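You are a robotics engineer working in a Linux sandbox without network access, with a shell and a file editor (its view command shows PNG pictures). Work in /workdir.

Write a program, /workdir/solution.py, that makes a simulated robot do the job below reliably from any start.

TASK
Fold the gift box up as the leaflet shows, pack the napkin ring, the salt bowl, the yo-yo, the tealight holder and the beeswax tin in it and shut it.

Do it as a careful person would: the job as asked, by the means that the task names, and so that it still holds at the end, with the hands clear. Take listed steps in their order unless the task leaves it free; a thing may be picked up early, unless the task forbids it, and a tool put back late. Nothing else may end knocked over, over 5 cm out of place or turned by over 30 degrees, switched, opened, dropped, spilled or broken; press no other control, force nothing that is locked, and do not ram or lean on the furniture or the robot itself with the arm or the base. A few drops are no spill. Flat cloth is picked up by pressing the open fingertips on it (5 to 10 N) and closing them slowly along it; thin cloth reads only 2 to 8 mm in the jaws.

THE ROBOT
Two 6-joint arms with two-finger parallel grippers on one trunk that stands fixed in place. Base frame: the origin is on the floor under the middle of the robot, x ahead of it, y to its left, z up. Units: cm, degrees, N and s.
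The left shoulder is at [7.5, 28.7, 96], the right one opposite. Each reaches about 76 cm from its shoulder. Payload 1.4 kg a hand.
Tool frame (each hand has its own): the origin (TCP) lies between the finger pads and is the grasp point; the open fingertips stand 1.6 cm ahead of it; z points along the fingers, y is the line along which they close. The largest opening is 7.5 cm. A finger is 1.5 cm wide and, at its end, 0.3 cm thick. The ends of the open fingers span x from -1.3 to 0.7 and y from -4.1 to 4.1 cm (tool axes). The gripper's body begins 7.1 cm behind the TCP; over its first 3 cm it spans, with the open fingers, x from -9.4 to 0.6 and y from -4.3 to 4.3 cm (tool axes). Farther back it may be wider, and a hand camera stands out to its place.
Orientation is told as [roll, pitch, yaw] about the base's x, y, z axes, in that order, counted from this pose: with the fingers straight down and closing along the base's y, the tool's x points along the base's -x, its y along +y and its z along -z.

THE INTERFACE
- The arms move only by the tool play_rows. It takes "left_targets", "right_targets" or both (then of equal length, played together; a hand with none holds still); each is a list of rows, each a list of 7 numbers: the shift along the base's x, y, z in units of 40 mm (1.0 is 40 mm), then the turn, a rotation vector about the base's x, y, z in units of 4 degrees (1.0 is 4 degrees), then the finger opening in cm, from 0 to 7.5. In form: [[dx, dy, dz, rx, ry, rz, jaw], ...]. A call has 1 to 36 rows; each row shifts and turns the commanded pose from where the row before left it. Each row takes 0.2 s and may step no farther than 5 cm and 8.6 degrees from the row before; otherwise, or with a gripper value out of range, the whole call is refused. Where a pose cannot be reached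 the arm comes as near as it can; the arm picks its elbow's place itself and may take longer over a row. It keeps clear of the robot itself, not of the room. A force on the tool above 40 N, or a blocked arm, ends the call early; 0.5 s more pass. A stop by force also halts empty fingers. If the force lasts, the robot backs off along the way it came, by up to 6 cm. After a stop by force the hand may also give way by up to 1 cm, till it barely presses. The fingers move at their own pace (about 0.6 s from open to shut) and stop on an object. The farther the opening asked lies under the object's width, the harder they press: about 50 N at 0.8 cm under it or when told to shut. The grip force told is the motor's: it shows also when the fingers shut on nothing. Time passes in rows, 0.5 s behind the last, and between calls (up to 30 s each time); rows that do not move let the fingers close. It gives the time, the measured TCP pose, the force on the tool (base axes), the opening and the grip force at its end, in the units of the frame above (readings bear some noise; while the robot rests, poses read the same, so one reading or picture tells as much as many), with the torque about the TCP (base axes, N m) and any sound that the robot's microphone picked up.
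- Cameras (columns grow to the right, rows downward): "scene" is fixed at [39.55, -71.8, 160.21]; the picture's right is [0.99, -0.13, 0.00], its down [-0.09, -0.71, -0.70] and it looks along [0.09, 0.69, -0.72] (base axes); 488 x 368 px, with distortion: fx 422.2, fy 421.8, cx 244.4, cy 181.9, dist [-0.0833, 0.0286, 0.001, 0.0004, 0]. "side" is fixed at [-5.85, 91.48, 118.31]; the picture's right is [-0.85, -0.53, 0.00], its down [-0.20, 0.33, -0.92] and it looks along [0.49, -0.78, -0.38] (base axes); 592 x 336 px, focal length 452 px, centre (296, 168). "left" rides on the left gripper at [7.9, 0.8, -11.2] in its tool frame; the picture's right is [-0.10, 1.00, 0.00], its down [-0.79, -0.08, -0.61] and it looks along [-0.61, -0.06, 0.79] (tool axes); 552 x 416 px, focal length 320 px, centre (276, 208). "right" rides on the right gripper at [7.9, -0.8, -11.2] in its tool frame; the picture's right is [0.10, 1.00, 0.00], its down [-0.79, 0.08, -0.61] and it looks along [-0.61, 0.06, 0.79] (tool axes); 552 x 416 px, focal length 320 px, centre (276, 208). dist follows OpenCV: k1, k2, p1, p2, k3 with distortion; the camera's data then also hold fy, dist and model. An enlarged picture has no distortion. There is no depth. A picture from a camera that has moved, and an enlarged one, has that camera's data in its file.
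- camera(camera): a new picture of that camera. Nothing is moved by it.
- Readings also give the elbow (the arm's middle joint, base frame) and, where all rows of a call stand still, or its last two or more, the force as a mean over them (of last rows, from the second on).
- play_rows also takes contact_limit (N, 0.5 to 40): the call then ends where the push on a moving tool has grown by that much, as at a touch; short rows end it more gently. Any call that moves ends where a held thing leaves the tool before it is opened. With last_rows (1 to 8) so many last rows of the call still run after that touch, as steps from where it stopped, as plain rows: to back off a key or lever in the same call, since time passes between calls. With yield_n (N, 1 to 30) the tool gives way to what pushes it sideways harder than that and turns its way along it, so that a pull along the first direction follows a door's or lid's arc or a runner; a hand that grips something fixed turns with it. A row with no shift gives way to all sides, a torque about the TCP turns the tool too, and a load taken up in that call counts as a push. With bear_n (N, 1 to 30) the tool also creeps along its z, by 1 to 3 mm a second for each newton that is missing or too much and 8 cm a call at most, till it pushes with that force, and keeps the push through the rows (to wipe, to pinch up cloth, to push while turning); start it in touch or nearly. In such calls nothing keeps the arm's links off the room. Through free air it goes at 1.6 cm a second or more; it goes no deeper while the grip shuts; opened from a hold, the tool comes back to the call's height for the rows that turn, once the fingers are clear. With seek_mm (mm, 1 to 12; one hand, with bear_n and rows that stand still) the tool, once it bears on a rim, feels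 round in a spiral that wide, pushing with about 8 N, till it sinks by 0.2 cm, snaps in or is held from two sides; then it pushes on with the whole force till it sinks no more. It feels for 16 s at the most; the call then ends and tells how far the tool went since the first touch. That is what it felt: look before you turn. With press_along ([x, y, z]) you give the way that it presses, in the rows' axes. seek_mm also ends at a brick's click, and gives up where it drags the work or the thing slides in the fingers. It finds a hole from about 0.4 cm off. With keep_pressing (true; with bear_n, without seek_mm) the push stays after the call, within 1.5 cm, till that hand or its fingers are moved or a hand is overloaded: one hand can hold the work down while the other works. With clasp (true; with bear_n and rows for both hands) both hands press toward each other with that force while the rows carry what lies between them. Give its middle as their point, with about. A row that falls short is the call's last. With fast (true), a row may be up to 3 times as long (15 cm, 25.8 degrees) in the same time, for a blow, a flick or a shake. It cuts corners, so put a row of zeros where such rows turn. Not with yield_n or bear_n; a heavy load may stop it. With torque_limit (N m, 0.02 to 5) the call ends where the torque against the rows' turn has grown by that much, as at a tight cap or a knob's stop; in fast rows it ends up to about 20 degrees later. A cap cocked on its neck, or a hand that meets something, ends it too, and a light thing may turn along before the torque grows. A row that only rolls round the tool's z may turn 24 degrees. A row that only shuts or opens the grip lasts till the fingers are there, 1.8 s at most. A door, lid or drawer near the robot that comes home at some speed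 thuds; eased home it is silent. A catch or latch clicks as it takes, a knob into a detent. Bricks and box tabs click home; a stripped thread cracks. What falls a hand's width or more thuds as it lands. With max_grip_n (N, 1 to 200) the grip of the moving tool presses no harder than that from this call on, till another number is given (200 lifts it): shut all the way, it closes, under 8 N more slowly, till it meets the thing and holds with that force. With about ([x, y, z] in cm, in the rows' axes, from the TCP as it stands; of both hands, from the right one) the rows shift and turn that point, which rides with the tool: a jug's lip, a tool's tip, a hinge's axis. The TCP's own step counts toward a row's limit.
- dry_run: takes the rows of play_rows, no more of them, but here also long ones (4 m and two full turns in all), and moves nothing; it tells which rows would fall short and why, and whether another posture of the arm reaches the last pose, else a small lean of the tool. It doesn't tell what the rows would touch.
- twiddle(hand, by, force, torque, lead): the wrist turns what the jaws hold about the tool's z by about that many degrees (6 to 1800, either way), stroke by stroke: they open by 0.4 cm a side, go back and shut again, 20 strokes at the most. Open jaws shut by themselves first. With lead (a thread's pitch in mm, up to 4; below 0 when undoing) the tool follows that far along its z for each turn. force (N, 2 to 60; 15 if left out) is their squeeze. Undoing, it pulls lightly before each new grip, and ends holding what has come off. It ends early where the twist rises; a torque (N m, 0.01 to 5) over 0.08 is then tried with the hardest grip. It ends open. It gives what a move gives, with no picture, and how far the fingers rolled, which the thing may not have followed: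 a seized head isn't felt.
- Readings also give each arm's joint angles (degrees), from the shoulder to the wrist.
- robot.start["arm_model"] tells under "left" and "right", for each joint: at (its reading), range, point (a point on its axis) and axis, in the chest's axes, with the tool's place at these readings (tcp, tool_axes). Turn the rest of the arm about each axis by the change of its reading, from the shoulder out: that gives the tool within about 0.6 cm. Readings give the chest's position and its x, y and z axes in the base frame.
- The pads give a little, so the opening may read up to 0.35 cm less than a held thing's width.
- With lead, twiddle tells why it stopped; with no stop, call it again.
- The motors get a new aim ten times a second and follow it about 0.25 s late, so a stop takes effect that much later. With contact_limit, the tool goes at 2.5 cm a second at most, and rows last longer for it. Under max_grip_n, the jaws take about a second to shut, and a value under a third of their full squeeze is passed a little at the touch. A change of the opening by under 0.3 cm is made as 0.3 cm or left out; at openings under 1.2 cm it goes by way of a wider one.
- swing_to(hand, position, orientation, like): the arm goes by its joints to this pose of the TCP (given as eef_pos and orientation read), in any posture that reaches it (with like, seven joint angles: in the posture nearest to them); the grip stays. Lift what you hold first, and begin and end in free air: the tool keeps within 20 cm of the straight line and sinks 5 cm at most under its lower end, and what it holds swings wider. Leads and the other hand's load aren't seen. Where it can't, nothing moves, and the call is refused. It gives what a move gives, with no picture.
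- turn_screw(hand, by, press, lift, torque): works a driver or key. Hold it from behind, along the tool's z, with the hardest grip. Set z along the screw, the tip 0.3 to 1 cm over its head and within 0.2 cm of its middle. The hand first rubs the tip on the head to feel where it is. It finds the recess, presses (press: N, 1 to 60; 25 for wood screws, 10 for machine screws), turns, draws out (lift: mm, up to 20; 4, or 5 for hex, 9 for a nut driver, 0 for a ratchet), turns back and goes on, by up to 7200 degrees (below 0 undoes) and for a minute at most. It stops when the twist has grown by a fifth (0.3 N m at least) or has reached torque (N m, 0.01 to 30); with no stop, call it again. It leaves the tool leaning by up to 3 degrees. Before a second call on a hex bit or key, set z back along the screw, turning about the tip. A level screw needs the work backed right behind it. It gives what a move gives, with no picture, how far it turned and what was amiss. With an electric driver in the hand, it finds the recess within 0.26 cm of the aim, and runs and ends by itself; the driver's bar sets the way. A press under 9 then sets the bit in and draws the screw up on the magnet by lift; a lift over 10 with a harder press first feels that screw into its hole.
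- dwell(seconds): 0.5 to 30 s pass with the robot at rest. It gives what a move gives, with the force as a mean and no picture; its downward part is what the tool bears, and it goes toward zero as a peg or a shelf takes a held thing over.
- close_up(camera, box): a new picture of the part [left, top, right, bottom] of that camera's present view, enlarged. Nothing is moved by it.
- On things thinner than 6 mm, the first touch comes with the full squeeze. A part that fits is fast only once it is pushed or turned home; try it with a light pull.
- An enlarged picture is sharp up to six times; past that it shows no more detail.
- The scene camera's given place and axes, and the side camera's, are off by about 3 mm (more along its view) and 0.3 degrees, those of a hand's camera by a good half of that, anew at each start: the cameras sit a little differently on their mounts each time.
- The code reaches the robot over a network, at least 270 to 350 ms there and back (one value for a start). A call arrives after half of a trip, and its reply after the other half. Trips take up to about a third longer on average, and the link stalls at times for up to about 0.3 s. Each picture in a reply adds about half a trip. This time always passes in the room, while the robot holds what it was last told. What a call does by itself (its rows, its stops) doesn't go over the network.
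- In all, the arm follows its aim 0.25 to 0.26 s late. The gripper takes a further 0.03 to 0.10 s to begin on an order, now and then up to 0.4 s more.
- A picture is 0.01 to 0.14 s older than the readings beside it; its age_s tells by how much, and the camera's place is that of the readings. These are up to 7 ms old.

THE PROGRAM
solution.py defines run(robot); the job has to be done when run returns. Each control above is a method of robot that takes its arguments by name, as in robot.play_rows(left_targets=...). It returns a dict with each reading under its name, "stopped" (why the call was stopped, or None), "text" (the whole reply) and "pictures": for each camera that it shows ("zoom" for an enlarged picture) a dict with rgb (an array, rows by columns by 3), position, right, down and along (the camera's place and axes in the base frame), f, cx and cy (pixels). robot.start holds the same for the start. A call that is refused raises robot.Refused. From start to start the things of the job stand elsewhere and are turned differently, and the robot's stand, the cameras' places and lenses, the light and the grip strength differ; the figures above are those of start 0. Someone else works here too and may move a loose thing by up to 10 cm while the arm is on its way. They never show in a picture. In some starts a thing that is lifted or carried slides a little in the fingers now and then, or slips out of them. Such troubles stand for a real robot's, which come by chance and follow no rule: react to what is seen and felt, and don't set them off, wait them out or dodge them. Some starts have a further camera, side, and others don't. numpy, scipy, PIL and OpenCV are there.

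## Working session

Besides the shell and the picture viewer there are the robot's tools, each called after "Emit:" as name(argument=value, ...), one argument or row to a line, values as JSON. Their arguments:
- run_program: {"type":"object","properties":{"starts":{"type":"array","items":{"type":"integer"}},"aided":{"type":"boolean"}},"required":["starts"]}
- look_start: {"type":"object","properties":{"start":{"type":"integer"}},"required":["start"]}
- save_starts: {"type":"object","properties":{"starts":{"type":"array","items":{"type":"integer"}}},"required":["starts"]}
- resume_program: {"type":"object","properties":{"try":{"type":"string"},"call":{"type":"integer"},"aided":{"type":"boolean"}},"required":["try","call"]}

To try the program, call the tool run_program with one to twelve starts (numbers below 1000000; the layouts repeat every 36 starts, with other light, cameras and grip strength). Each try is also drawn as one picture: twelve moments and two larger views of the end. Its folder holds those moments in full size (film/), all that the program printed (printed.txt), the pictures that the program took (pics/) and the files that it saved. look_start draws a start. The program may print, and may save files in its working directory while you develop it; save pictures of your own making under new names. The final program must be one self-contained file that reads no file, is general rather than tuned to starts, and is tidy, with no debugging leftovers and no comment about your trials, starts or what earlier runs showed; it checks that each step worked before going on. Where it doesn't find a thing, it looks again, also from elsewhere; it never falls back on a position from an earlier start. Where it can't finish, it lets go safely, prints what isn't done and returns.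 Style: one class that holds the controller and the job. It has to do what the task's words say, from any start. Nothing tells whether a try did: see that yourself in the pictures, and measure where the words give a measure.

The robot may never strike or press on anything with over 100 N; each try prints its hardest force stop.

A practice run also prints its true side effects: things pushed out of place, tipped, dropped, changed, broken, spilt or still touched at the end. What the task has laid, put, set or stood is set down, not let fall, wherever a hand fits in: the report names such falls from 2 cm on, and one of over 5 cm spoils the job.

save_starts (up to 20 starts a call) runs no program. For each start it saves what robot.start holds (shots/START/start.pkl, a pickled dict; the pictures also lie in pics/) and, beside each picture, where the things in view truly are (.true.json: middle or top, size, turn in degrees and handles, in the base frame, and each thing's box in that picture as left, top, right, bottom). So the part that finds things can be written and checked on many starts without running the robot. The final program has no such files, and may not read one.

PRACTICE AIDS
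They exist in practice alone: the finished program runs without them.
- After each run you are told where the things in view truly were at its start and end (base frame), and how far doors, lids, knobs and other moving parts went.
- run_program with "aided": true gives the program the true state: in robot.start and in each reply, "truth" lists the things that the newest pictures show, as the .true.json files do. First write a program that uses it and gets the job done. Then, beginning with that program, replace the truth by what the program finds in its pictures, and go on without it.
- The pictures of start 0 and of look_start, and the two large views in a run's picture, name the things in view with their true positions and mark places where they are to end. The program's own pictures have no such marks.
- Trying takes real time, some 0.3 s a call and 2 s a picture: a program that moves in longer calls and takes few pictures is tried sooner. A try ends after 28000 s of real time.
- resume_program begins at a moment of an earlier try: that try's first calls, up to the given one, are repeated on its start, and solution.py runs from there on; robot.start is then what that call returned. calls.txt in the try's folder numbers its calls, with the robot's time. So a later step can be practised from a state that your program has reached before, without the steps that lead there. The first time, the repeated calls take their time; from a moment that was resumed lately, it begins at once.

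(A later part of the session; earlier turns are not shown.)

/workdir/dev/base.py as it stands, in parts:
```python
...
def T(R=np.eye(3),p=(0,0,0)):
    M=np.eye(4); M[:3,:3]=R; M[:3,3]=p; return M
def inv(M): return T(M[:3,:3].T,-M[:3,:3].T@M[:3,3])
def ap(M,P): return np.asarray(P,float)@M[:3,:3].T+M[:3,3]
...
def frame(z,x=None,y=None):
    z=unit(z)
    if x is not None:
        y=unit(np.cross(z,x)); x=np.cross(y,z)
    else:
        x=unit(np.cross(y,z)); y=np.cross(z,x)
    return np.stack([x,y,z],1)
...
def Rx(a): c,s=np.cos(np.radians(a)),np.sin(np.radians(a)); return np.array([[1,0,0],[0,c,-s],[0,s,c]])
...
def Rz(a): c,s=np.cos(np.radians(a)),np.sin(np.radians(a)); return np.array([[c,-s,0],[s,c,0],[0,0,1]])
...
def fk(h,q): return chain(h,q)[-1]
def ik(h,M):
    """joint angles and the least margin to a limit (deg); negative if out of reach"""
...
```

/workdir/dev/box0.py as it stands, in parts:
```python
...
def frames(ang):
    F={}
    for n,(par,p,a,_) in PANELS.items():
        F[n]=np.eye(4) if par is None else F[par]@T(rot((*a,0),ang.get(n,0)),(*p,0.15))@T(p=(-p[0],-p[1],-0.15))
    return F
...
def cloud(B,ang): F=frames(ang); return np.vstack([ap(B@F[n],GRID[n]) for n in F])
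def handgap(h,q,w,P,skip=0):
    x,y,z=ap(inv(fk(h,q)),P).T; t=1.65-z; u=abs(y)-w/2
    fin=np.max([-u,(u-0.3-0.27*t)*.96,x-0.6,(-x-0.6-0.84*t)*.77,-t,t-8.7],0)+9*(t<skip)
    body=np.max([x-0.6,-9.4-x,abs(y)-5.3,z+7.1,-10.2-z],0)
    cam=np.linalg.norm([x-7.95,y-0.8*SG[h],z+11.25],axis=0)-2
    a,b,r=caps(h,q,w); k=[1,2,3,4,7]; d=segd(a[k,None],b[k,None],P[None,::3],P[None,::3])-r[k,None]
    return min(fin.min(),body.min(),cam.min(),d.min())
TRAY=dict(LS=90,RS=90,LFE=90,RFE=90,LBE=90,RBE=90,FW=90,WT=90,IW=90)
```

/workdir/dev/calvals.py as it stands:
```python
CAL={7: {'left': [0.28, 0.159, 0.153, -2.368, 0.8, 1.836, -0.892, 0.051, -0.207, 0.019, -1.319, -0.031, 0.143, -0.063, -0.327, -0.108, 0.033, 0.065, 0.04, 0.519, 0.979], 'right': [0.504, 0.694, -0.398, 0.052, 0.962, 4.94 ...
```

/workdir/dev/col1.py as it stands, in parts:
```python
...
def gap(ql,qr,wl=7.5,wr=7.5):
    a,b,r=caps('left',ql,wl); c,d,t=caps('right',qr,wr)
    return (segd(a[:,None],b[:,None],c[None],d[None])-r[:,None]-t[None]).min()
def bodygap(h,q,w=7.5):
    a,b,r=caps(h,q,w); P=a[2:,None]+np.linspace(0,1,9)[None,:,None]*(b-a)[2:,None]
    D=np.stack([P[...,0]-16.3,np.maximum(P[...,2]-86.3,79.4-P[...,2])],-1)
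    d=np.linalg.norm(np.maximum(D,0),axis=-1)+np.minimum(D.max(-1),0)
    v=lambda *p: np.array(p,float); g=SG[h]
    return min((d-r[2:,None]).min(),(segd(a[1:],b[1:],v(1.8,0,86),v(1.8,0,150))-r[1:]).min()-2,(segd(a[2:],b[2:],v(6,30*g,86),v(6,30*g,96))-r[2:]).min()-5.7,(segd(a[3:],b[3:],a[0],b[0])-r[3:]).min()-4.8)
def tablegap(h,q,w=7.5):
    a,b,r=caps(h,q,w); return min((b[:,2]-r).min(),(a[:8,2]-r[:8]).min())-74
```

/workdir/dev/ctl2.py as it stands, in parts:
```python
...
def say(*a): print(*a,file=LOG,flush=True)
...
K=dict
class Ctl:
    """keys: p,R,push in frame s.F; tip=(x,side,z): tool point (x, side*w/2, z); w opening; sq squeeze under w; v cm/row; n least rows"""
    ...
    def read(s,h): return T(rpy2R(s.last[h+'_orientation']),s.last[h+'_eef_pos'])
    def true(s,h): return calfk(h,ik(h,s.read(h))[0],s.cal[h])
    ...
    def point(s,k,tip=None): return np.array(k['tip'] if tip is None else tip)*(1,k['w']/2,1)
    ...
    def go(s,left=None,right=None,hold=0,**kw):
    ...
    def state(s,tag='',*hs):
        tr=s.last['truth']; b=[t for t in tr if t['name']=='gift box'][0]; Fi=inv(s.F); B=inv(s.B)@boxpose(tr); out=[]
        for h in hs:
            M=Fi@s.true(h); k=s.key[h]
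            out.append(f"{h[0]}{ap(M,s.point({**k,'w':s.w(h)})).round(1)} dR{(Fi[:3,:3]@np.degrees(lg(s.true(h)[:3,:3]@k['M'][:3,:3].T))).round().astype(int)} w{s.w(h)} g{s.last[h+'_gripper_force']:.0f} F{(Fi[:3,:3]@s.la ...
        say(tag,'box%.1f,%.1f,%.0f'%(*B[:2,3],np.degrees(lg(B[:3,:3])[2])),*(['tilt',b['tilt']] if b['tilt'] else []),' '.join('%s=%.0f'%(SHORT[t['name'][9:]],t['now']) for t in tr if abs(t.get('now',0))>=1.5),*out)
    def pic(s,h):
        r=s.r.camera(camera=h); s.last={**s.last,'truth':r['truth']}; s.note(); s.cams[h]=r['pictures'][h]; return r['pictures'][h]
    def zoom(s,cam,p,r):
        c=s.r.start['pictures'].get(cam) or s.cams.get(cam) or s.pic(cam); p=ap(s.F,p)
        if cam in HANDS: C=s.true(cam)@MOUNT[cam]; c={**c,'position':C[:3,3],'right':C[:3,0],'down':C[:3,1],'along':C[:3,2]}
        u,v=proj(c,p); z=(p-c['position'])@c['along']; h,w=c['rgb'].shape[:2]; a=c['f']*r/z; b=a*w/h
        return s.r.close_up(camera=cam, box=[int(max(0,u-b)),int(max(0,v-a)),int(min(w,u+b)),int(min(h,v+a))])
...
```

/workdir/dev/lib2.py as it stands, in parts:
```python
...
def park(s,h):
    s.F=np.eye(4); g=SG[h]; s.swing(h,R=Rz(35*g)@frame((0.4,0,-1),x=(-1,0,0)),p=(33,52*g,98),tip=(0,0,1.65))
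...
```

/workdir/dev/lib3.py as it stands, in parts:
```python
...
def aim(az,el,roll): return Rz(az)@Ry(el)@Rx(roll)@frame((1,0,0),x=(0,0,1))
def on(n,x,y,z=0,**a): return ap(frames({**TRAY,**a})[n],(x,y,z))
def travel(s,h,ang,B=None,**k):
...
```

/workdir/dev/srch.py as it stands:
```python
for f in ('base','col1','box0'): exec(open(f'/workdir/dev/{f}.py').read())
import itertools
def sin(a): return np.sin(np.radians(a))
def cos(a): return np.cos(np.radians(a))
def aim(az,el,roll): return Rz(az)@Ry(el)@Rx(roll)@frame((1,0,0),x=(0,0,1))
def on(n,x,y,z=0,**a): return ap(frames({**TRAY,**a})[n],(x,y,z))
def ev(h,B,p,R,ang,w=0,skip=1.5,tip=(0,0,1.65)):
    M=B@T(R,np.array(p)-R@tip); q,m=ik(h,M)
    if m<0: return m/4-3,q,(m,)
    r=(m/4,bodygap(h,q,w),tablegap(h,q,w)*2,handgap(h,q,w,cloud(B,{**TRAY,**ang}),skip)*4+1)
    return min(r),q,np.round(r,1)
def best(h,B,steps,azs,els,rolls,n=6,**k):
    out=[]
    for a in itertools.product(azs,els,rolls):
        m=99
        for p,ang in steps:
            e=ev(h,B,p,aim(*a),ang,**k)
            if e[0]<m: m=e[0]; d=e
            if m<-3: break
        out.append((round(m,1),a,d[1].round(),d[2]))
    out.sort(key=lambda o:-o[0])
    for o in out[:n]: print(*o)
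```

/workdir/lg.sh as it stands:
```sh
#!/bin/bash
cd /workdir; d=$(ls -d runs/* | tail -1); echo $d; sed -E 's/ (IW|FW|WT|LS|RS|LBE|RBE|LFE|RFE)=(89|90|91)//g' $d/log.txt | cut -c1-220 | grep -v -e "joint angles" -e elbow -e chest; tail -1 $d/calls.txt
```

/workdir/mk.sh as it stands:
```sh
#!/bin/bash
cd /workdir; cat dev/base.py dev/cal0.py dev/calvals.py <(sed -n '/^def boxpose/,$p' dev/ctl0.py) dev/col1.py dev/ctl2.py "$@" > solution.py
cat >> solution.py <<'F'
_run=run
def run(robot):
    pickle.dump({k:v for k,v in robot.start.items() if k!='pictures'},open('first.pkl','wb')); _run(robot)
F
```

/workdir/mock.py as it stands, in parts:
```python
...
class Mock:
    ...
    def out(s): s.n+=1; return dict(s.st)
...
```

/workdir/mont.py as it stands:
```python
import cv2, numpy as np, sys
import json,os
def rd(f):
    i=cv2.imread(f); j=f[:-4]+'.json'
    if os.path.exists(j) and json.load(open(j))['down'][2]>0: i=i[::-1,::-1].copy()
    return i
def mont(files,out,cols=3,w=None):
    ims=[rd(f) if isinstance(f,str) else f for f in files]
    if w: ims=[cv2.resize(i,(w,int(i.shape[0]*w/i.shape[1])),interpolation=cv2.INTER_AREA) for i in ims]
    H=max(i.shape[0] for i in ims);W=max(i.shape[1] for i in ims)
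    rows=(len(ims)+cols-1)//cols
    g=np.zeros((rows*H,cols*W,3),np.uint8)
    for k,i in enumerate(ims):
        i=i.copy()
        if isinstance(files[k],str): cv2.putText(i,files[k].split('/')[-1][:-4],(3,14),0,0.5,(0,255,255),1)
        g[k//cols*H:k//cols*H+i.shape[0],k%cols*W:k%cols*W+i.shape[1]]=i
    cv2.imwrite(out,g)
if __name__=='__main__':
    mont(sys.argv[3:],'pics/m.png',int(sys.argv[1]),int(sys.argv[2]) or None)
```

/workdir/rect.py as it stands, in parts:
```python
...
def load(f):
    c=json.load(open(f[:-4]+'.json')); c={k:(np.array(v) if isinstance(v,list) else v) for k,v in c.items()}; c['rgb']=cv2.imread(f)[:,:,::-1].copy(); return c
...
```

```bash
cd /workdir
cat > dev/b7.py <<'E'
exec(open('dev/srch.py').read())
import sys
def holder(B):
    o=[]
    for fl in (1,-1):
      for pt in (0,-20,20):
        R=Rz(90)@Rx(pt)@frame((0,0,-1),y=(fl,0,0)); q,m=ik('right',B@T(R,np.array((0,-9.3,1.2))-R@(0,0,1.6))); o.append((min(m/4,bodygap('right',q,1))-abs(pt)/40,q))
    return max(o,key=lambda a:a[0])
n=sys.argv[1]; g=-1 if n=='LW' else 1; out=[]
for ex,ey,yaw,tilt in itertools.product((39,43),(-14,-8,-2),range(-30,76,15),(0,15,30,45)):
    B=T(Rz(yaw)@Rx(tilt),(ex,ey,74))@T(p=(0,9.8,0)); mh,qh=holder(B)
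    if mh<1: continue
    for cone,fl in itertools.product((-45,0,30,60,75,90),(1,-1)):
        m=9; Q=[]
        for th in (150,0,75,115,40):
            a={**TRAY,'BW':32,n:th}; R=frame((-g*cos(cone),-sin(cone),0),y=(0,0,fl))
            q,j=ik('left',B@frames(a)[n]@T(R,np.array((g*11,29,0.15))-R@(0,0,1.65))); m=min(m,j/4); Q.append((q,a))
            if m<0.5: break
        else:
            r=np.min([(bodygap('left',q,0),tablegap('left',q,0),gap(q,qh,0,1),handgap('left',q,0,cloud(B,a),9)+1.5) for q,a in Q],0)
            out.append((round(min(m,mh,r[0],r[1],r[2]-1),1),(ex,ey,yaw,tilt,cone,fl),round(m,1),round(mh,1),r.round(1),Q[1][0].round(),Q[0][0].round()))
out.sort(key=lambda o:-o[0]); pickle.dump(out,open(f'/tmp/{n}.pkl','wb'))
for o in out[:12]: print(*o)
E
python3 dev/b7.py LW > /tmp/a.txt & python3 dev/b7.py RW > /tmp/b.txt; wait; cat /tmp/a.txt; echo; cat /tmp/b.txt
```

```text
6.8 (43, -8, 30, 30, 90, 1) 6.8 13.5 [ 9.1 14.6 18.9  2.3] [ 68. -30. 123.  59.  94. -83.] [ 33. -17. 111.  60.  78.  36.]
6.4 (43, -14, 30, 30, 90, 1) 7.5 13.0 [ 6.4 14.6 15.9  2.3] [ 74. -17. 115.  54.  96. -78.] [ 44.  -9. 106.  56.  83.  46.]
5.8 (39, -8, 30, 30, 90, 1) 6.5 12.4 [ 5.8 14.6 19.6  2.3] [ 81. -32. 123.  62. 100. -71.] [ 40. -24. 116.  62.  81.  42.]
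5.3 (43, -2, 30, 30, 90, 1) 5.3 14.0 [ 6.5 14.6 21.6  2.3] [ 57. -42. 127.  67.  89. -93.] [ 18. -22. 114.  66.  72.  22.]
4.4 (39, -8, 0, 0, 90, -1) 4.4 10.4 [ 4.8  8.2 30.4  2.3] [-27.  33. 117.  66.  41. -44.] [-32.  31. 125.  65.  44. 101.]
4.4 (39, -2, 30, 30, 90, 1) 4.4 12.4 [ 5.  14.6 22.3  2.3] [ 76. -45. 128.  70.  97. -76.] [ 23. -30. 119.  68.  73.  26.]
4.2 (43, -14, 30, 15, 90, 1) 5.2 15.1 [ 4.2 14.6 23.5  2.3] [ 84. -45. 154.  30. 106. -72.] [ 34. -36. 146.  30.  73.  40.]
3.4 (43, -8, 30, 15, 60, 1) 5.7 15.1 [ 3.4 14.6 17.4  0.8] [107. -25. 150.  51. 141. -33.] [ 12.  -5. 124.  65.  54.   1.]
3.3 (39, -14, 15, 15, 60, 1) 3.3 12.3 [ 3.5 14.6 19.2  0.8] [ 94. -51. 162.  38. 132. -71.] [ 17.   9. 109.  73.  55. -12.]
3.3 (39, -14, 15, 15, 75, 1) 3.6 12.3 [ 3.3 14.6 25.1  1.1] [ 71. -66. 161.  42. 102. -93.] [ 14.  -6. 122.  58.  53.  -4.]
3.2 (39, -14, 15, 30, 90, 1) 3.2 12.1 [10.2 14.6 19.9  2.3] [  58.  -29.  122.   60.   82. -105.] [ 33.  -7. 104.  62.  72.  22.]
3.2 (43, -8, 0, 0, 90, -1) 3.2 12.3 [ 7.3  8.2 29.7  2.3] [-24.  38. 107.  68.  39. -40.] [-28.  35. 116.  66.  41. 105.]

7.8 (43, -14, 30, 15, 75, -1) 7.8 15.1 [11.3 14.6 26.8  1.1] [ -6.  15. 109.  53.  45.  19.] [ 33. -26. 140.  29.  87. -81.]
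7.7 (39, -14, 30, 15, 75, -1) 7.7 11.1 [ 8.9 14.6 26.9  1.1] [ -7.   7. 119.  53.  45.  18.] [ 40. -35. 144.  33.  91. -75.]
7.4 (43, -14, 45, 30, 90, -1) 7.4 11.4 [12.5 14.6 20.   2.3] [ 20. -11. 111.  55.  79.  68.] [ 50. -10. 107.  56.  92. -56.]
7.3 (39, -14, 30, 15, 90, -1) 7.3 11.1 [ 7.5 14.6 29.9  2.3] [ -5.  -9. 133.  35.  52.  32.] [ 23. -37. 146.  34.  66. -89.]
7.3 (39, -14, 45, 30, 90, -1) 7.3 12.6 [11.  14.6 20.4  2.3] [ 24. -20. 117.  56.  80.  71.] [ 57. -15. 110.  57.  96. -49.]
6.9 (43, -8, 45, 30, 90, -1) 6.9 12.4 [10.6 14.6 22.8  2.3] [  7. -14. 112.  59.  73.  55.] [ 39. -19. 113.  58.  87. -65.]
6.8 (43, -14, 45, 15, 60, -1) 6.8 14.8 [ 7.9 14.6 16.8  0.8] [ -5.   1. 130.  49.  39.  28.] [ 69. -10. 128.  48. 124. -31.]
6.8 (43, -14, 45, 15, 75, -1) 8.5 14.8 [ 6.8 14.6 22.2  1.1] [ -2. -17. 141.  35.  49.  45.] [ 63. -26. 139.  36. 113. -43.]
6.7 (43, -8, 60, 30, 90, -1) 6.7 8.1 [ 9.1 14.6 17.8  2.3] [ 27. -31. 123.  60.  88.  87.] [ 60. -16. 111.  61. 104. -33.]
6.6 (39, -8, 45, 30, 90, -1) 6.6 12.8 [ 8.5 14.6 23.2  2.3] [  8. -23. 118.  61.  74.  56.] [ 47. -26. 117.  61.  91. -58.]
6.4 (39, -14, 30, 30, 90, -1) 6.4 12.4 [12.8 14.6 24.8  2.3] [ 13.   0. 100.  60.  70.  46.] [ 38. -11. 107.  58.  80. -80.]
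6.3 (43, -14, 30, 15, 90, -1) 6.3 15.1 [11.  14.6 29.8  2.3] [ -4.  -0. 125.  34.  52.  33.] [ 19. -26. 140.  30.  63. -93.]
```

```bash
cd /workdir
cat > dev/b8.py <<'E'
exec(open('dev/b7.py').read().split("n=sys.argv")[0]); out=[]
for ex,ey,yaw,tilt in itertools.product((39,43),(-8,-2,4),range(-20,31,10),(0,12)):
    B=T(Rz(yaw)@Rx(tilt),(ex,ey,74))@T(p=(0,9.8,0)); mh,qh=holder(B)
    if mh<1: continue
    for cone,fl in itertools.product((-30,0,15,30,45,60),(1,-1)):
        m=9; Q=[]
        for th in (int(sys.argv[1]),0,75,40):
            a={**TRAY,'BW':32,'FL':th,'LW':88,'RW':88}; R=frame((sin(cone),-cos(cone),0),y=(0,0,fl))
            q,j=ik('left',B@frames(a)['FL']@T(R,np.array((3,34.7,0.15))-R@(0,0,1.65))); m=min(m,j/4); Q.append((q,a))
            if m<0.5: break
        else:
            r=np.min([(bodygap('left',q,0),tablegap('left',q,0),gap(q,qh,0,1),handgap('left',q,0,cloud(B,{**a,'FL':a['FL']-60})[:],3)+1.5) for q,a in Q],0)
            out.append((round(min(m,mh,r[0],r[1],r[2]-1,r[3]*2),1),(ex,ey,yaw,tilt,cone,fl),round(m,1),round(mh,1),r.round(1),Q[1][0].round(),Q[0][0].round()))
out.sort(key=lambda o:-o[0])
for o in out[:8]: print(*o)
E
python3 dev/b8.py 110 > /tmp/a.txt & python3 dev/b8.py 135 > /tmp/b.txt; wait; cat /tmp/a.txt; echo; cat /tmp/b.txt
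```

```text
6.8 (43, -8, 10, 0, 30, -1) 6.8 12.4 [ 7.9 13.9 10.2  4.4] [-34.  16. 131.  13.  29.   5.] [ 26.  25. 112.  43. 148.  22.]
6.5 (43, -8, 0, 0, 30, -1) 6.5 12.3 [15.1 13.9 11.3  4.4] [-27.  33. 104.  30.  28.  -3.] [ 23.  27. 110.  22. 145.  -3.]
6.4 (39, -8, 0, 0, 30, -1) 6.4 10.4 [11.3 13.9 11.8  4.4] [-30.  28. 112.  32.  28.  -9.] [ 25.  21. 119.  23. 146.   1.]
6.4 (39, -2, 0, 0, 30, -1) 6.4 8.8 [11.3 13.9 13.2  4.4] [-38.  37.  96.  53.  28. -25.] [ 15.  15. 129.   6. 142. -14.]
6.4 (43, -8, -10, 0, 30, -1) 6.4 12.6 [16.3 13.9 12.4  4.4] [-22.  53.  68.  53.  27. -11.] [ 20.  32. 105.   9. 140. -21.]
6.4 (43, 4, 10, 0, 30, -1) 6.4 12.3 [ 7.9 13.9 12.3  4.4] [-49.  36.  98.  54.  28. -28.] [  6.  14. 131.   7. 143. -13.]
6.3 (39, -8, -10, 0, 30, -1) 6.3 10.6 [16.7 13.9 13.6  4.4] [-23.  45.  82.  51.  27. -16.] [ 22.  25. 115.   7. 141. -18.]
6.3 (43, -2, 0, 0, 30, -1) 6.3 12.3 [15.1 13.9 12.2  4.4] [-35.  42.  88.  51.  27. -18.] [ 14.  22. 119.   7. 141. -17.]

4.9 (39, -8, -20, 0, 45, -1) 5.4 10.8 [14.7  9.5 15.   2.4] [-19.  49.  81.  26.  24.   3.] [ 24.  43. 127. -66. 137. -71.]
4.9 (39, -8, -10, 0, 45, -1) 5.5 10.6 [11.5  9.5 14.4  2.4] [-25.  32. 111.   4.  26.  11.] [ 27.  39. 136. -66. 150. -65.]
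4.9 (43, -8, -20, 0, 45, -1) 5.8 13.3 [16.2  9.5 11.1  2.4] [-17.  57.  65.  30.  25.   7.] [ 22.  47. 117. -61. 135. -71.]
4.9 (43, -8, -20, 12, 45, -1) 4.9 13.2 [16.1 14.6 15.4  2.4] [-12.  40.  71.  35.  36.   6.] [ 27.  42. 117. -68. 142. -88.]
4.9 (43, -8, -10, 0, 45, -1) 6.4 12.6 [15.   9.5 11.6  2.4] [-23.  38. 102.   4.  28.  15.] [ 24.  42. 127. -62. 147. -66.]
4.9 (43, -2, 0, 0, 45, -1) 5.0 12.3 [11.5  9.5 11.7  2.4] [-36.  29. 116.   5.  26.   8.] [ 19.  37. 141. -68. 152. -63.]
4.7 (43, -2, -10, 0, 45, -1) 4.7 12.6 [14.   9.5 11.4  2.4] [-30.  45.  87.  25.  24.   1.] [ 15.  41. 132. -69. 139. -70.]
4.4 (43, -8, 0, 0, 45, -1) 4.4 12.3 [12.4  9.5 11.4  2.4] [-28.  24. 128. -14.  30.  22.] [ 28.  37. 134. -52. 160. -54.]
```

```bash
cd /workdir && cat > dev/f11.py <<'E'
def place(s,G,ex,ey,yaw,tilt,N=6):
    s.F=s.B=T(Rz(yaw)@Rx(tilt),(ex,ey,74))@T(p=(0,9.8,0)); d=Rx(-tilt)@(0,0,-1)
    s.go(right=[K(push=d),K(R=G[:3,:3],p=ap(G,s.point(s.key['right'])),deg=3,v=1),K(push=N*d)])
def crease(s,n,A,R,p,out,top,wait=15):
    h='left'; go=lambda *k,**kw: s.go(**{h:list(k)},**kw); s.F=s.B
    def at(th,off=(0,0,0),**k): F=frames({**A,n:th})[n]; return K(R=F[:3,:3]@R,p=ap(F,np.add(p,off)),**k)
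    go(K(w=5,sq=0)); travel(s,h,A,**at(0,out,tip=(0,0,1.7))); s.pic(h); go(at(0),K(w=0,n=4),hold=2,max_grip_n=40); s.state(n+' grip',h)
    for a,b in ((0,100),(100,top)): go(*[at(t) for t in np.linspace(a,b,int((b-a)/5)+1)[1:]]); s.state(n+' roll',h)
    s.last=s.r.dwell(seconds=wait); s.zoom('scene',at(0)['p'],16); s.pic(h); s.state('held')
    go(*[at(t) for t in np.linspace(top,top*.6,10)],K(w=2.5,n=2),at(top*.6,out)); s.pic(h); s.state(n+' free',h); A[n]=top*.59
def run(robot):
    s=Ctl(robot,CAL[7]); s.jaw['right']=s.key['right']['w']=0
    G=inv(T(Rz(1.1)@Rx(15),(38.7,-1.2,74))@T(p=(0,9.8,0)))@s.key['right']['M']; A=dict(BW=31)
    s.F=np.eye(4); s.go(left=K(by=(0,5,0))); park(s,'left')
    place(s,G,41,-8,30,30); s.pic('scene'); say([(t['name'],t['centre']) for t in s.last['truth'] if 'lid' in t['name']],ap(s.B,on('FL',0,34.9,**A)))
    crease(s,'LW',A,frame((0,-1,0),y=(0,0,1)),(-10.8,29,0.15),(0,5.5,0),150)
    crease(s,'RW',A,frame((0,-1,0),y=(0,0,-1)),(10.8,29,0.15),(0,5.5,0),150)
    s.go(left=K(by=(2,3,2))); park(s,'left'); place(s,G,41,-6,0,0); A['BW']=33
    crease(s,'FL',A,frame((sin(40),-cos(40),0),y=(0,0,-1)),(3,34.5,0.15),(-2,4.5,0),128)
E
./mk.sh dev/lib2.py dev/box0.py dev/lib3.py dev/f11.py; time python3 mock.py 7 56; python3 -c "
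exec(open('dev/base.py').read()); print(frame((0,-1,0),y=(0,0,1))[:,0])"
```

```text
RW free box6.0,3.5,-28 tilt 15 FW=90 IW=91 WT=89 LS=90 RS=89 LID=-2 LB
   TIGHT joint/body/table/arms [-1.9 15.  14.6 29. ] [  7.   7.  67.  
mock ok 41 calls
[ 1.  0. -0.]
real	0m1.783s
user	0m1.882s
sys	0m0.066s
```

Emit:
resume_program(
  try="053_start7",
  call=154,
  aided=true,
)

```text
start 7: the program ran to its end; ended at 601 s after 41 calls; force stops 0; side effects: gift box front is still touched; gift box inner is still touched; picture: runs/060_start7/film.png
truly, at the start (base frame, cm): gift box middle [42.7, 7.7, 74.1], turned 23.0 degrees; napkin ring middle [27.1, -15.5, 75.2], turned 51.0 degrees; gift box inside top [42.7, 7.9, 74.3], turned 23.0 degrees; salt bowl middle [35.4, -21.7, 75.2], turned -157.0 degrees; yo-yo middle [56.1, -23.1, 75.2], turned 11.0 degrees; tealight holder middle [25.9, -23.5, 75.2], turned -94.0 degrees; beeswax tin middle [42.2, -41.3, 75.0], turned 75.0 degrees; gift box left side middle [32.1, 3.1, 74.1], turned to 0.0 degrees (shut 90.0, open 0.0); gift box left front ear middle [37.0, -8.1, 74.1], turned to -0.0 degrees (shut 90.0, open 0.0); gift box left back ear middle [27.3, 14.2, 74.1], turned to 0.0 degrees (shut 90.0, open 0.0); gift box front wall middle [47.6, -3.4, 74.1], turned to -0.0 degrees (shut 90.0, open 0.0); gift box back wall middle [37.9, 18.8, 74.1], turned to -0.0 degrees (shut 90.0, open 0.0); gift box wall top middle [48.7, -6.0, 74.1], turned to -0.0 degrees (shut 90.0, open 0.0); gift box inner wall middle [49.8, -8.5, 74.1], turned to 0.0 degrees (shut 90.0, open 0.0); gift box left lid wing middle [23.5, 25.6, 74.1], turned to 0.0 degrees (shut 90.0, open 0.0); gift box right side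 middle [53.4, 12.3, 74.1], turned to 0.0 degrees (shut 90.0, open 0.0)
truly, at the end (base frame, cm): gift box middle [40.7, 2.5, 74.1], turned 0.0 degrees; napkin ring middle [27.1, -15.5, 75.2], turned 51.0 degrees; gift box inside top [40.7, 2.7, 74.3], turned 0.0 degrees; salt bowl middle [35.4, -21.7, 75.2], turned -157.0 degrees; yo-yo middle [56.1, -23.1, 75.2], turned 11.0 degrees; tealight holder middle [25.9, -23.5, 75.2], turned -94.0 degrees; beeswax tin middle [42.2, -41.3, 75.0], turned 75.0 degrees; gift box front wall middle [40.7, -7.1, 76.6], turned to 90.4 degrees (shut 90.0, open 0.0); gift box wall top middle [40.7, -6.8, 79.0], turned to 89.8 degrees (shut 90.0, open 0.0); gift box lid flap middle [40.5, 31.8, 87.7], turned to 72.5 degrees (shut 90.0, open 0.0); gift box left side middle [31.5, 2.4, 76.6], turned to 90.5 degrees (shut 90.0, open 0.0); gift box right side middle [49.9, 2.6, 76.6], turned to 89.2 degrees (shut 90.0, open 0.0); gift box lid middle [40.5, 24.3, 81.2], turned to -0.7 degrees (shut 90.0, open 0.0); gift box right lid wing middle [49.4, 23.7, 83.0], turned to 85.7 degrees (shut 90.0, open 0.0); gift box left lid wing middle [31.6, 23.6, 83.0], turned to 84.4 degrees (shut 90.0, open 0.0); gift box left back ear middle [34.2, 11.7, 76.6], turned to 90.9 degrees (shut 90.0, open 0.0)
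truly, parts that move: gift box left side turns from 90 (shut) to 0 (open) degrees: 0 at the start, 0 to 90.5 on the way, 90.5 at the end; gift box left front ear turns from 90 (shut) to 0 (open) degrees: -0 at the start, -0 to 89.6 on the way, 89.6 at the end; gift box left back ear turns from 90 (shut) to 0 (open) degrees: 0 at the start, 0 to 90.9 on the way, 90.9 at the end; gift box front wall turns from 90 (shut) to 0 (open) degrees: -0 at the start, -0 to 90.5 on the way, 90.4 at the end; gift box back wall turns from 90 (shut) to 0 (open) degrees: -0 at the start, -0 to 33.2 on the way, 33.2 at the end; gift box wall top turns from 90 (shut) to 0 (open) degrees: -0 at the start, -0 to 89.8 on the way, 89.8 at the end; gift box inner wall turns from 90 (shut) to 0 (open) degrees: 0 at the start, 0 to 91.3 on the way, 90.9 at the end; gift box left lid wing turns from 90 (shut) to 0 (open) degrees: 0 at the start, 0 to 141.6 on the way, 84.4 at the end
```

```bash
cd /workdir && ./lg.sh; d=$(ls -d runs/* | tail -1); python3 mont.py 3 500 $d/pics/*zoom.png
```

```text
runs/060_start7
[('gift box lid', [29.1, 12.7, 96.1])] [ 26.43  17.24 105.87]
LW grip box-0.3,-2.0,-1 tilt 30 LID=-3 l[-10.8  26.    9.8] dR[1 0 0] w0.24 g34 F[ 0  1 -1]
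LW roll box-0.3,-2.0,-1 tilt 30 LW=99 LID=-2 l[-8.4 25.  11.7] dR[ 0 -1 -1] w0.24 g34 F[-1  0  0]
LW roll box-0.3,-2.1,-1 tilt 31 LW=141 FL=-16 LID=-5 l[-7.2 25.9 10.5] dR[ 0 -4 -3] w0.32 g35 F[-1 -1 -1]
held box-0.3,-2.1,-1 tilt 31 LW=142 FL=-16 LID=-5
LW free box-0.4,-2.1,-0 tilt 31 FL=-5 LW=84 LID=-3 l[-8.7 29.9 14.8] dR[0 0 0] w2.54 g0 F[ 0 -1 -1]
RW grip box-0.4,-2.1,-0 tilt 31 FL=-5 l[10.8 26.1  9.9] dR[0 0 0] w0.24 g34 F[0 0 0]
RW roll box-0.4,-2.1,-0 tilt 30 RW=98 FL=-5 l[ 8.  24.9 11.8] dR[0 1 0] w0.24 g34 F[ 1 -2  2]
RW roll box-0.3,-2.1,-1 tilt 30 RW=143 FL=-19 l[ 6.6 25.7 10.6] dR[0 4 1] w0.27 g36 F[-1 -2 -2]
held box-0.3,-2.1,-1 tilt 31 RW=144 FL=-18 LID=-2 LW=84
RW free box-0.3,-2.1,-1 tilt 31 FL=-8 RW=86 LID=-2 l[ 8.8 29.8 14.6] dR[0 0 0] w2.54 g0 F[ 0 -1  0]
   TIGHT joint/body/table/arms [-1.9 15.  14.6 29. ] [  7.   7.  67.  88.  66. -51.]
FL grip box-0.5,-1.5,2 FL=2 LID=-2 RW=86 LW=84 l[ 2.9 30.4 13.5] dR[0 0 0] w0.22 g34 F[ 0 -1  0]
FL roll box-0.5,-1.5,1 FL=100 RW=86 LW=84 l[ 2.9 27.1 13.2] dR[-4  0  0] w0.24 g34 F[-2 -2 -1]
FL roll box-0.3,-1.3,0 FL=127 RW=86 LW=84 l[ 3.8 26.3 12.4] dR[-3 -1 -3] w0.24 g34 F[-1 -3 -1]
held box-0.3,-1.3,0 FL=128 RW=86 LW=84
FL free box-0.3,-1.3,0 FL=72 RW=86 LW=84 l[ 1.  27.  18.6] dR[0 0 0] w2.51 g0 F[-1  0 -1]
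195 600.5 s camera
```

```bash
cd /workdir
cat > dev/b9.py <<'E'
exec(open('dev/srch.py').read())
import sys
W=dict(LW=87,RW=87,FL=72)
for yaw,c in eval(sys.argv[1]):
    B=T(Rz(yaw),(*c,74)); print('==',yaw,c)
    for seg,els in ((((33,0),(56,8),(69,28)),(10,20)),(((69,28),(79,50),(88,74)),(30,45))):
        best('left',B,[(on('LID',0,26,BW=b,LID=l),dict(BW=b,LID=l,**W)) for b,l in seg],range(-135,-29,15),els,range(-60,151,30),n=2)
    a=dict(BW=90,LID=74,**W)
    print('block'); best('left',B,[((0,9.9,4),a)],range(-135,-29,15),(30,45),range(-60,151,30),n=2)
    print('cage'); best('right',B,[(on('LID',0,32.2,0.9,**a),dict(BW=33))],(60,75,90),(30,45),(90,270),n=3,w=4)
E
python3 dev/b9.py "((0,(40.7,2.5)),(10,(40,2)))" > /tmp/a.txt & python3 dev/b9.py "((20,(39,0)),(30,(39,-3)))" > /tmp/b.txt; wait; cat /tmp/a.txt /tmp/b.txt
```

```text
== 0 (40.7, 2.5)
2.0 (-75, 10, 60) [-24.  61.  92.  67.  13. -11.] [ 2.8 11.3  4.1  2. ]
1.2 (-75, 10, 90) [-23.  58.  92.  68.  13. -38.] [ 2.7 11.3  9.4  1.2]
7.6 (-90, 45, 90) [ 6. 29. 95. 50. 45.  9.] [ 9.6 14.8 29.2  7.6]
6.5 (-75, 45, 90) [  6.  19. 111.  31.  49.  28.] [11.7 16.4 29.2  6.5]
block
12.2 (-75, 45, 150) [ 12.  29. 122.   4.  51. -24.] [12.2 15.4 13.3 15.4]
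11.9 (-75, 45, 120) [  9.  33. 119.   6.  50.   2.] [11.9 12.6 14.9 16.6]
cage
12.9 (75, 45, 270) [ 18.  29. 116.   7.  53.  42.] [12.9 13.6 22.4 35.1]
11.9 (60, 45, 270) [ 20.  23. 127.  -8.  63.  59.] [11.9 12.5 22.4 25. ]
11.4 (90, 45, 270) [ 17.  37. 101.  26.  47.  24.] [11.4 15.5 22.4 41.6]
== 10 (40, 2)
2.0 (-75, 10, 60) [-28.  46. 125.  23.  10.  16.] [2.1 7.4 4.1 2. ]
1.6 (-90, 10, 90) [-24.  57.  98.  78.  17. -54.] [2.6 7.5 6.7 1.6]
7.6 (-90, 45, 90) [  7.  17. 113.  33.  48.  24.] [11.4 14.9 29.2  7.6]
6.5 (-75, 45, 90) [  8.   8. 126.  18.  54.  43.] [12.3 15.4 29.2  6.5]
block
11.9 (-90, 45, 150) [ 13.  28. 125.   6.  50. -29.] [11.9 14.1 13.3 33.7]
11.1 (-90, 45, 120) [ 11.  31. 122.   8.  49.  -2.] [11.6 11.1 14.9 33.7]
cage
13.4 (60, 45, 270) [ 17.  28. 119.   3.  56.  47.] [13.4 13.7 22.4 25. ]
11.7 (75, 45, 270) [ 16.  35. 104.  21.  49.  29.] [11.7 15.3 22.4 35.1]
10.8 (90, 45, 270) [17. 44. 87. 42. 45. 10.] [10.8 16.9 22.4 41.6]
== 20 (39, 0)
1.7 (-105, 10, 60) [-21.  57. 110.  71.  19. -29.] [4.2 5.9 1.7 1.7]
1.1 (-90, 10, 60) [-25.  45. 131.  32.  11.   1.] [2.3 4.  4.1 1.1]
7.6 (-90, 45, 90) [ 13.   6. 128.  17.  54.  43.] [11.7 14.2 29.2  7.6]
6.5 (-75, 45, 90) [ 16.  -2. 138.   6.  64.  60.] [ 9.1 12.9 29.2  6.5]
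block
11.9 (-105, 45, 150) [ 18.  26. 128.   5.  50. -28.] [11.9 12.7 13.3 15.6]
9.2 (-90, 45, 150) [ 20.  21. 138. -12.  57. -10.] [ 9.4  9.2 13.3 33.7]
cage
11.9 (60, 45, 270) [ 14.  32. 109.  16.  50.  32.] [11.9 14.9 22.4 25. ]
10.9 (75, 45, 270) [14. 41. 92. 37. 46. 13.] [10.9 17.  22.4 35.1]
8.4 (60, 30, 270) [ 10.  35. 117.  -3.  36.  36.] [ 8.4 13.8 18.  12.4]
== 30 (39, -3)
1.7 (-105, 10, 60) [-17.  40. 146.   3.  10.  21.] [2.  2.5 4.1 1.7]
0.2 (-105, 20, 30) [ 13.  20. 153. -45.  34. 117.] [ 0.2  8.8 19.7 15.9]
7.6 (-90, 45, 90) [ 23.  -1. 137.   5.  65.  62.] [ 9.5 13.2 29.2  7.6]
6.5 (-75, 45, 90) [ 29.  -7. 144.  -1.  78.  78.] [ 7.7 11.4 29.2  6.5]
block
8.7 (-105, 45, 60) [ 19.  31. 139. -18.  54.  73.] [9.1 8.7 9.  9.1]
8.7 (-105, 45, 150) [ 27.  23. 136. -12.  58.  -8.] [ 9.8  8.7 13.3 15.6]
cage
11.0 (60, 45, 270) [10. 40. 95. 35. 46. 15.] [11.  17.2 22.4 25. ]
7.6 (75, 45, 270) [12. 50. 75. 58. 45. -5.] [ 7.6 16.3 22.4 35.1]
7.2 (60, 30, 270) [ 6. 43. 98. 27. 31. 13.] [ 7.2 16.7 18.  12.4]
```

```bash
cd /workdir && cat > dev/b9.py <<'E'
exec(open('dev/srch.py').read())
import sys
W=dict(LW=87,RW=87,FL=72)
for yaw,c in eval(sys.argv[1]):
    B=T(Rz(yaw),(*c,74))
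    for x,y in ((0,30.3),(-5.5,30.3)):
        print('==',yaw,c,x,y)
        best('left',B,[(on('LID',x,y,BW=b,LID=l),dict(BW=b,LID=l,**W)) for b,l in ((30,0),(56,8))],range(-105,1,15),(10,20,30),range(-60,211,30),n=3)
E
python3 dev/b9.py "((0,(40.7,2.5)),)" > /tmp/a.txt & python3 dev/b9.py "((0,(41,-3)),)" > /tmp/b.txt; wait; cat /tmp/a.txt /tmp/b.txt
```

```text
== 0 (40.7, 2.5) 0 30.3
1.2 (-75, 10, -30) [-32.  62.  98.  79.  20.  59.] [ 2.2 13.   1.2  1.3]
1.2 (-60, 10, 30) [-32.  50. 116.  28.  10.  46.] [ 2.1 12.2  3.8  1.2]
0.8 (-75, 10, 30) [-30.  67.  85.  85.  18.   2.] [0.8 7.6 1.6 1.3]
== 0 (40.7, 2.5) -5.5 30.3
1.3 (-60, 10, 30) [-39.  51. 119.  50.  13.  19.] [2.8 8.5 3.8 1.3]
0.8 (-75, 10, 30) [-35.  62.  99.  82.  22.  -5.] [1.5 6.7 0.8 0.9]
0.7 (-60, 10, 60) [-38.  49. 117.  51.  13.  -7.] [2.6 7.1 6.9 0.7]
== 0 (41, -3) 0 30.3
1.3 (-75, 10, 30) [-22.  58. 100.  58.  12.  24.] [ 2.6 10.7  3.8  1.3]
1.0 (-90, 20, 0) [-21.  59.  89.  76.  29.  42.] [ 3.1 12.3  8.5  1. ]
1.0 (-75, 10, 90) [-21.  53.  97.  60.  12. -30.] [ 2.4 11.7 13.9  1. ]
== 0 (41, -3) -5.5 30.3
1.3 (-90, 10, -60) [-27.  57. 110.  82.  28.  79.] [1.4 8.8 3.3 1.3]
0.9 (-75, 10, 30) [-26.  55. 111.  62.  15.  11.] [3.2 8.3 2.9 0.9]
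0.9 (-75, 10, 90) [-24.  49. 108.  65.  14. -43.] [ 2.9  6.2 11.3  0.9]
```

```bash
cd /workdir && cat > dev/lay.py <<'E'
exec(open('dev/srch.py').read())
import json,glob
def truth(n):
    d={}
    for f in glob.glob(f'/workdir/shots/{n}/pics/*.true.json'):
        for t in json.load(open(f))['things']: d[t['name']]=t
    return d
ITEMS=('napkin ring','salt bowl','yo-yo','tealight holder','beeswax tin')
if __name__=='__main__' and len(__import__('sys').argv)>1 and __import__('sys').argv[1]=='list':
  for n in range(36):
    d=truth(n); b=d['gift box']; s=pickle.load(open(f'shots/{n}/start.pkl','rb'))
    print(n,'(%.0f,%.0f,%.0f)'%(*b['centre'][:2],b['yaw']),' '.join('%.0f,%.0f'%tuple(d[k]['centre'][:2]) if k in d else '?' for k in ITEMS),'cam',np.round(s['pictures']['scene']['position']).astype(int),'S' if 'side' in s['pictures'] else '',[k for k in d if k not in ITEMS and not k.startswith('gift')])
E
python3 dev/lay.py list
```

```text
0 (46,22,-27) 46,-28 47,-5 58,-6 55,-20 33,-22 cam [ 40 -72 160] S []
1 (42,18,3) 31,-15 46,-10 61,-4 44,-21 33,-23 cam [ 22  76 162] S []
2 (37,25,39) 35,-3 31,-25 60,-6 51,-8 51,-18 cam [ 16 126 225] S []
3 (45,17,21) 49,-24 38,-7 47,-12 28,-16 41,-22 cam [ 12  77 153] S []
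4 (45,27,13) 50,-3 36,-10 41,-23 63,-13 62,1 cam [ 19 100 137] S []
5 (34,17,-4) 34,-26 39,-17 45,-25 32,-35 51,-9 cam [  3  85 137] S []
6 (45,10,14) 31,-21 35,-34 60,-22 42,-23 57,-36 cam [ 27  87 137] S []
7 (43,8,23) 27,-16 35,-22 56,-23 26,-24 42,-41 cam [ 82 -39 170] S []
8 (32,20,-23) 25,-6 46,-18 22,-25 31,-22 41,-7 cam [ 46 123 228] S []
9 (46,18,-1) 33,-23 62,-21 37,-13 42,-27 52,-17 cam [-16 108 156] S []
10 (50,27,26) 43,-10 41,-29 34,-14 49,-19 67,-9 cam [ -4  77 157] S []
11 (41,20,1) 36,-4 43,-13 61,-8 33,-15 46,-25 cam [-17 108 154] S []
12 (47,16,15) 36,-16 37,-6 48,-16 26,-16 56,-26 cam [ 12  77 149] S []
13 (38,22,33) 26,-3 32,-21 47,-20 37,-10 46,-28 cam [  8  83 156] S []
14 (49,23,1) 50,-3 37,-18 45,-27 44,-16 38,-5 cam [ 41  88 151] S []
15 (37,25,4) 57,-25 30,-3 61,-7 34,-22 51,-1 cam [  8  76 165] S []
16 (40,20,-23) 26,-7 46,-30 56,-2 29,-19 35,-9 cam [ 19  80 154] S []
17 (38,13,17) 35,-28 56,-10 54,-18 29,-11 25,-26 cam [  5  85 141] S []
18 (45,13,29) 28,-24 59,-21 35,-14 49,-33 37,-28 cam [-52 118 182] S []
19 (48,24,17) 47,-31 40,-15 65,-9 39,-5 61,-18 cam [-35 190 205] S []
20 (49,22,3) 59,-2 55,-12 58,-24 70,2 43,-10 cam [  1 110 167] S ['wax pot']
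21 (49,21,6) 44,-16 35,-3 36,-26 59,-14 56,-28 cam [ -1 -35 175] S []
22 (49,24,12) 36,-8 56,-14 46,-29 46,-15 34,-23 cam [ 26  96 140] S []
23 (32,37,-7) 34,-7 43,-1 24,12 33,3 24,-1 cam [ 13  93 162] S []
24 (44,18,18) 32,-10 43,-11 61,-17 43,-35 41,-26 cam [ 15  87 145] S []
25 (42,16,11) 23,3 37,-14 49,-15 27,-12 49,-26 cam [ 13 -54 169] S []
26 (40,24,26) 34,-15 40,-5 51,-4 44,-17 28,-2 cam [ -4  78 153] S []
27 (52,23,18) 52,-4 62,-12 64,-2 42,-8 50,-16 cam [-16 138 195] S []
28 (52,12,-27) 44,-38 42,-14 51,-26 50,-16 37,-22 cam [ 40  84 143] S []
29 (51,17,7) 68,-10 44,-7 61,-22 42,-22 53,-18 cam [ 27  88 142] S ['wax pot', 'cork block', 'wax brush']
30 (53,18,12) 64,-21 39,-12 38,-1 56,-8 45,-31 cam [ 17  85 147] S []
31 (46,20,-14) 36,-8 45,-8 30,4 43,-22 54,-13 cam [ 23  78 160] S ['wax pot', 'cork block']
32 (42,30,-7) 31,6 40,4 40,-13 42,-4 50,-14 cam [ -8  89 141] S []
33 (46,28,-14) 55,-7 47,-4 50,-22 29,-4 57,4 cam [ 21 -75 201] S ['wax brush', 'filler stick', 'oil bottle']
34 (30,22,14) 20,3 24,-9 33,-11 46,-10 43,-22 cam [ 15  82 158] S []
35 (49,18,-8) 57,-14 46,-36 48,-18 52,-27 66,-30 cam [ 46 -81 159] S []
```

```bash
cd /workdir && cat > dev/b10.py <<'E'
exec(open('dev/lay.py').read())
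for p in (0,10,20,30,35,40,45,50,60):
    R=aim(0,90-p,180); o=[]
    for r in np.arange(8,80,0.5):
        q,m=ik('right',T(R,np.array((6+r,-30,74.5))-R@(0,0,1.65)))
        if m>3 and q[2]>22 and bodygap('right',q)>0.5: o.append(r); tg=tablegap('right',q); z=ap(fk('right',q),(7.95,0,-11.25))[2]-74
    print(p,o[0],o[-1],round(tg,1),round(z,1))
far=[]
for n in range(36):
    d=truth(n)
    for k in ITEMS:
        c=np.array(d[k]['centre'][:2]); r=np.linalg.norm(c-(6,-30))
        if r>58: far.append((round(r,1),round(np.linalg.norm(c-(6,30)),1),n,k))
for f in sorted(far): print(*f)
E
python3 dev/b10.py
```

```text
0 20.5 48.0 7.7 13.4
10 23.0 52.5 7.5 11.8
20 25.0 57.0 7.1 9.9
30 26.5 61.5 6.3 7.7
35 27.0 64.0 5.0 6.5
40 26.5 66.0 3.6 5.3
45 27.0 67.5 2.3 4.0
50 29.0 69.5 0.9 2.7
60 34.5 72.5 -1.9 0.1
58.5 77.4 30 napkin ring
59.1 64.5 2 yo-yo
59.2 70.4 27 salt bowl
59.3 66.5 11 yo-yo
59.4 66.1 15 yo-yo
59.4 71.4 4 tealight holder
59.8 61.4 20 napkin ring
60.3 84.8 35 beeswax tin
60.5 64.3 1 yo-yo
61.6 57.2 33 beeswax tin
62.7 70.8 19 yo-yo
64.3 63.6 4 beeswax tin
64.6 66.0 27 yo-yo
64.9 72.4 10 beeswax tin
64.9 73.5 29 napkin ring
71.7 69.9 20 tealight holder
```

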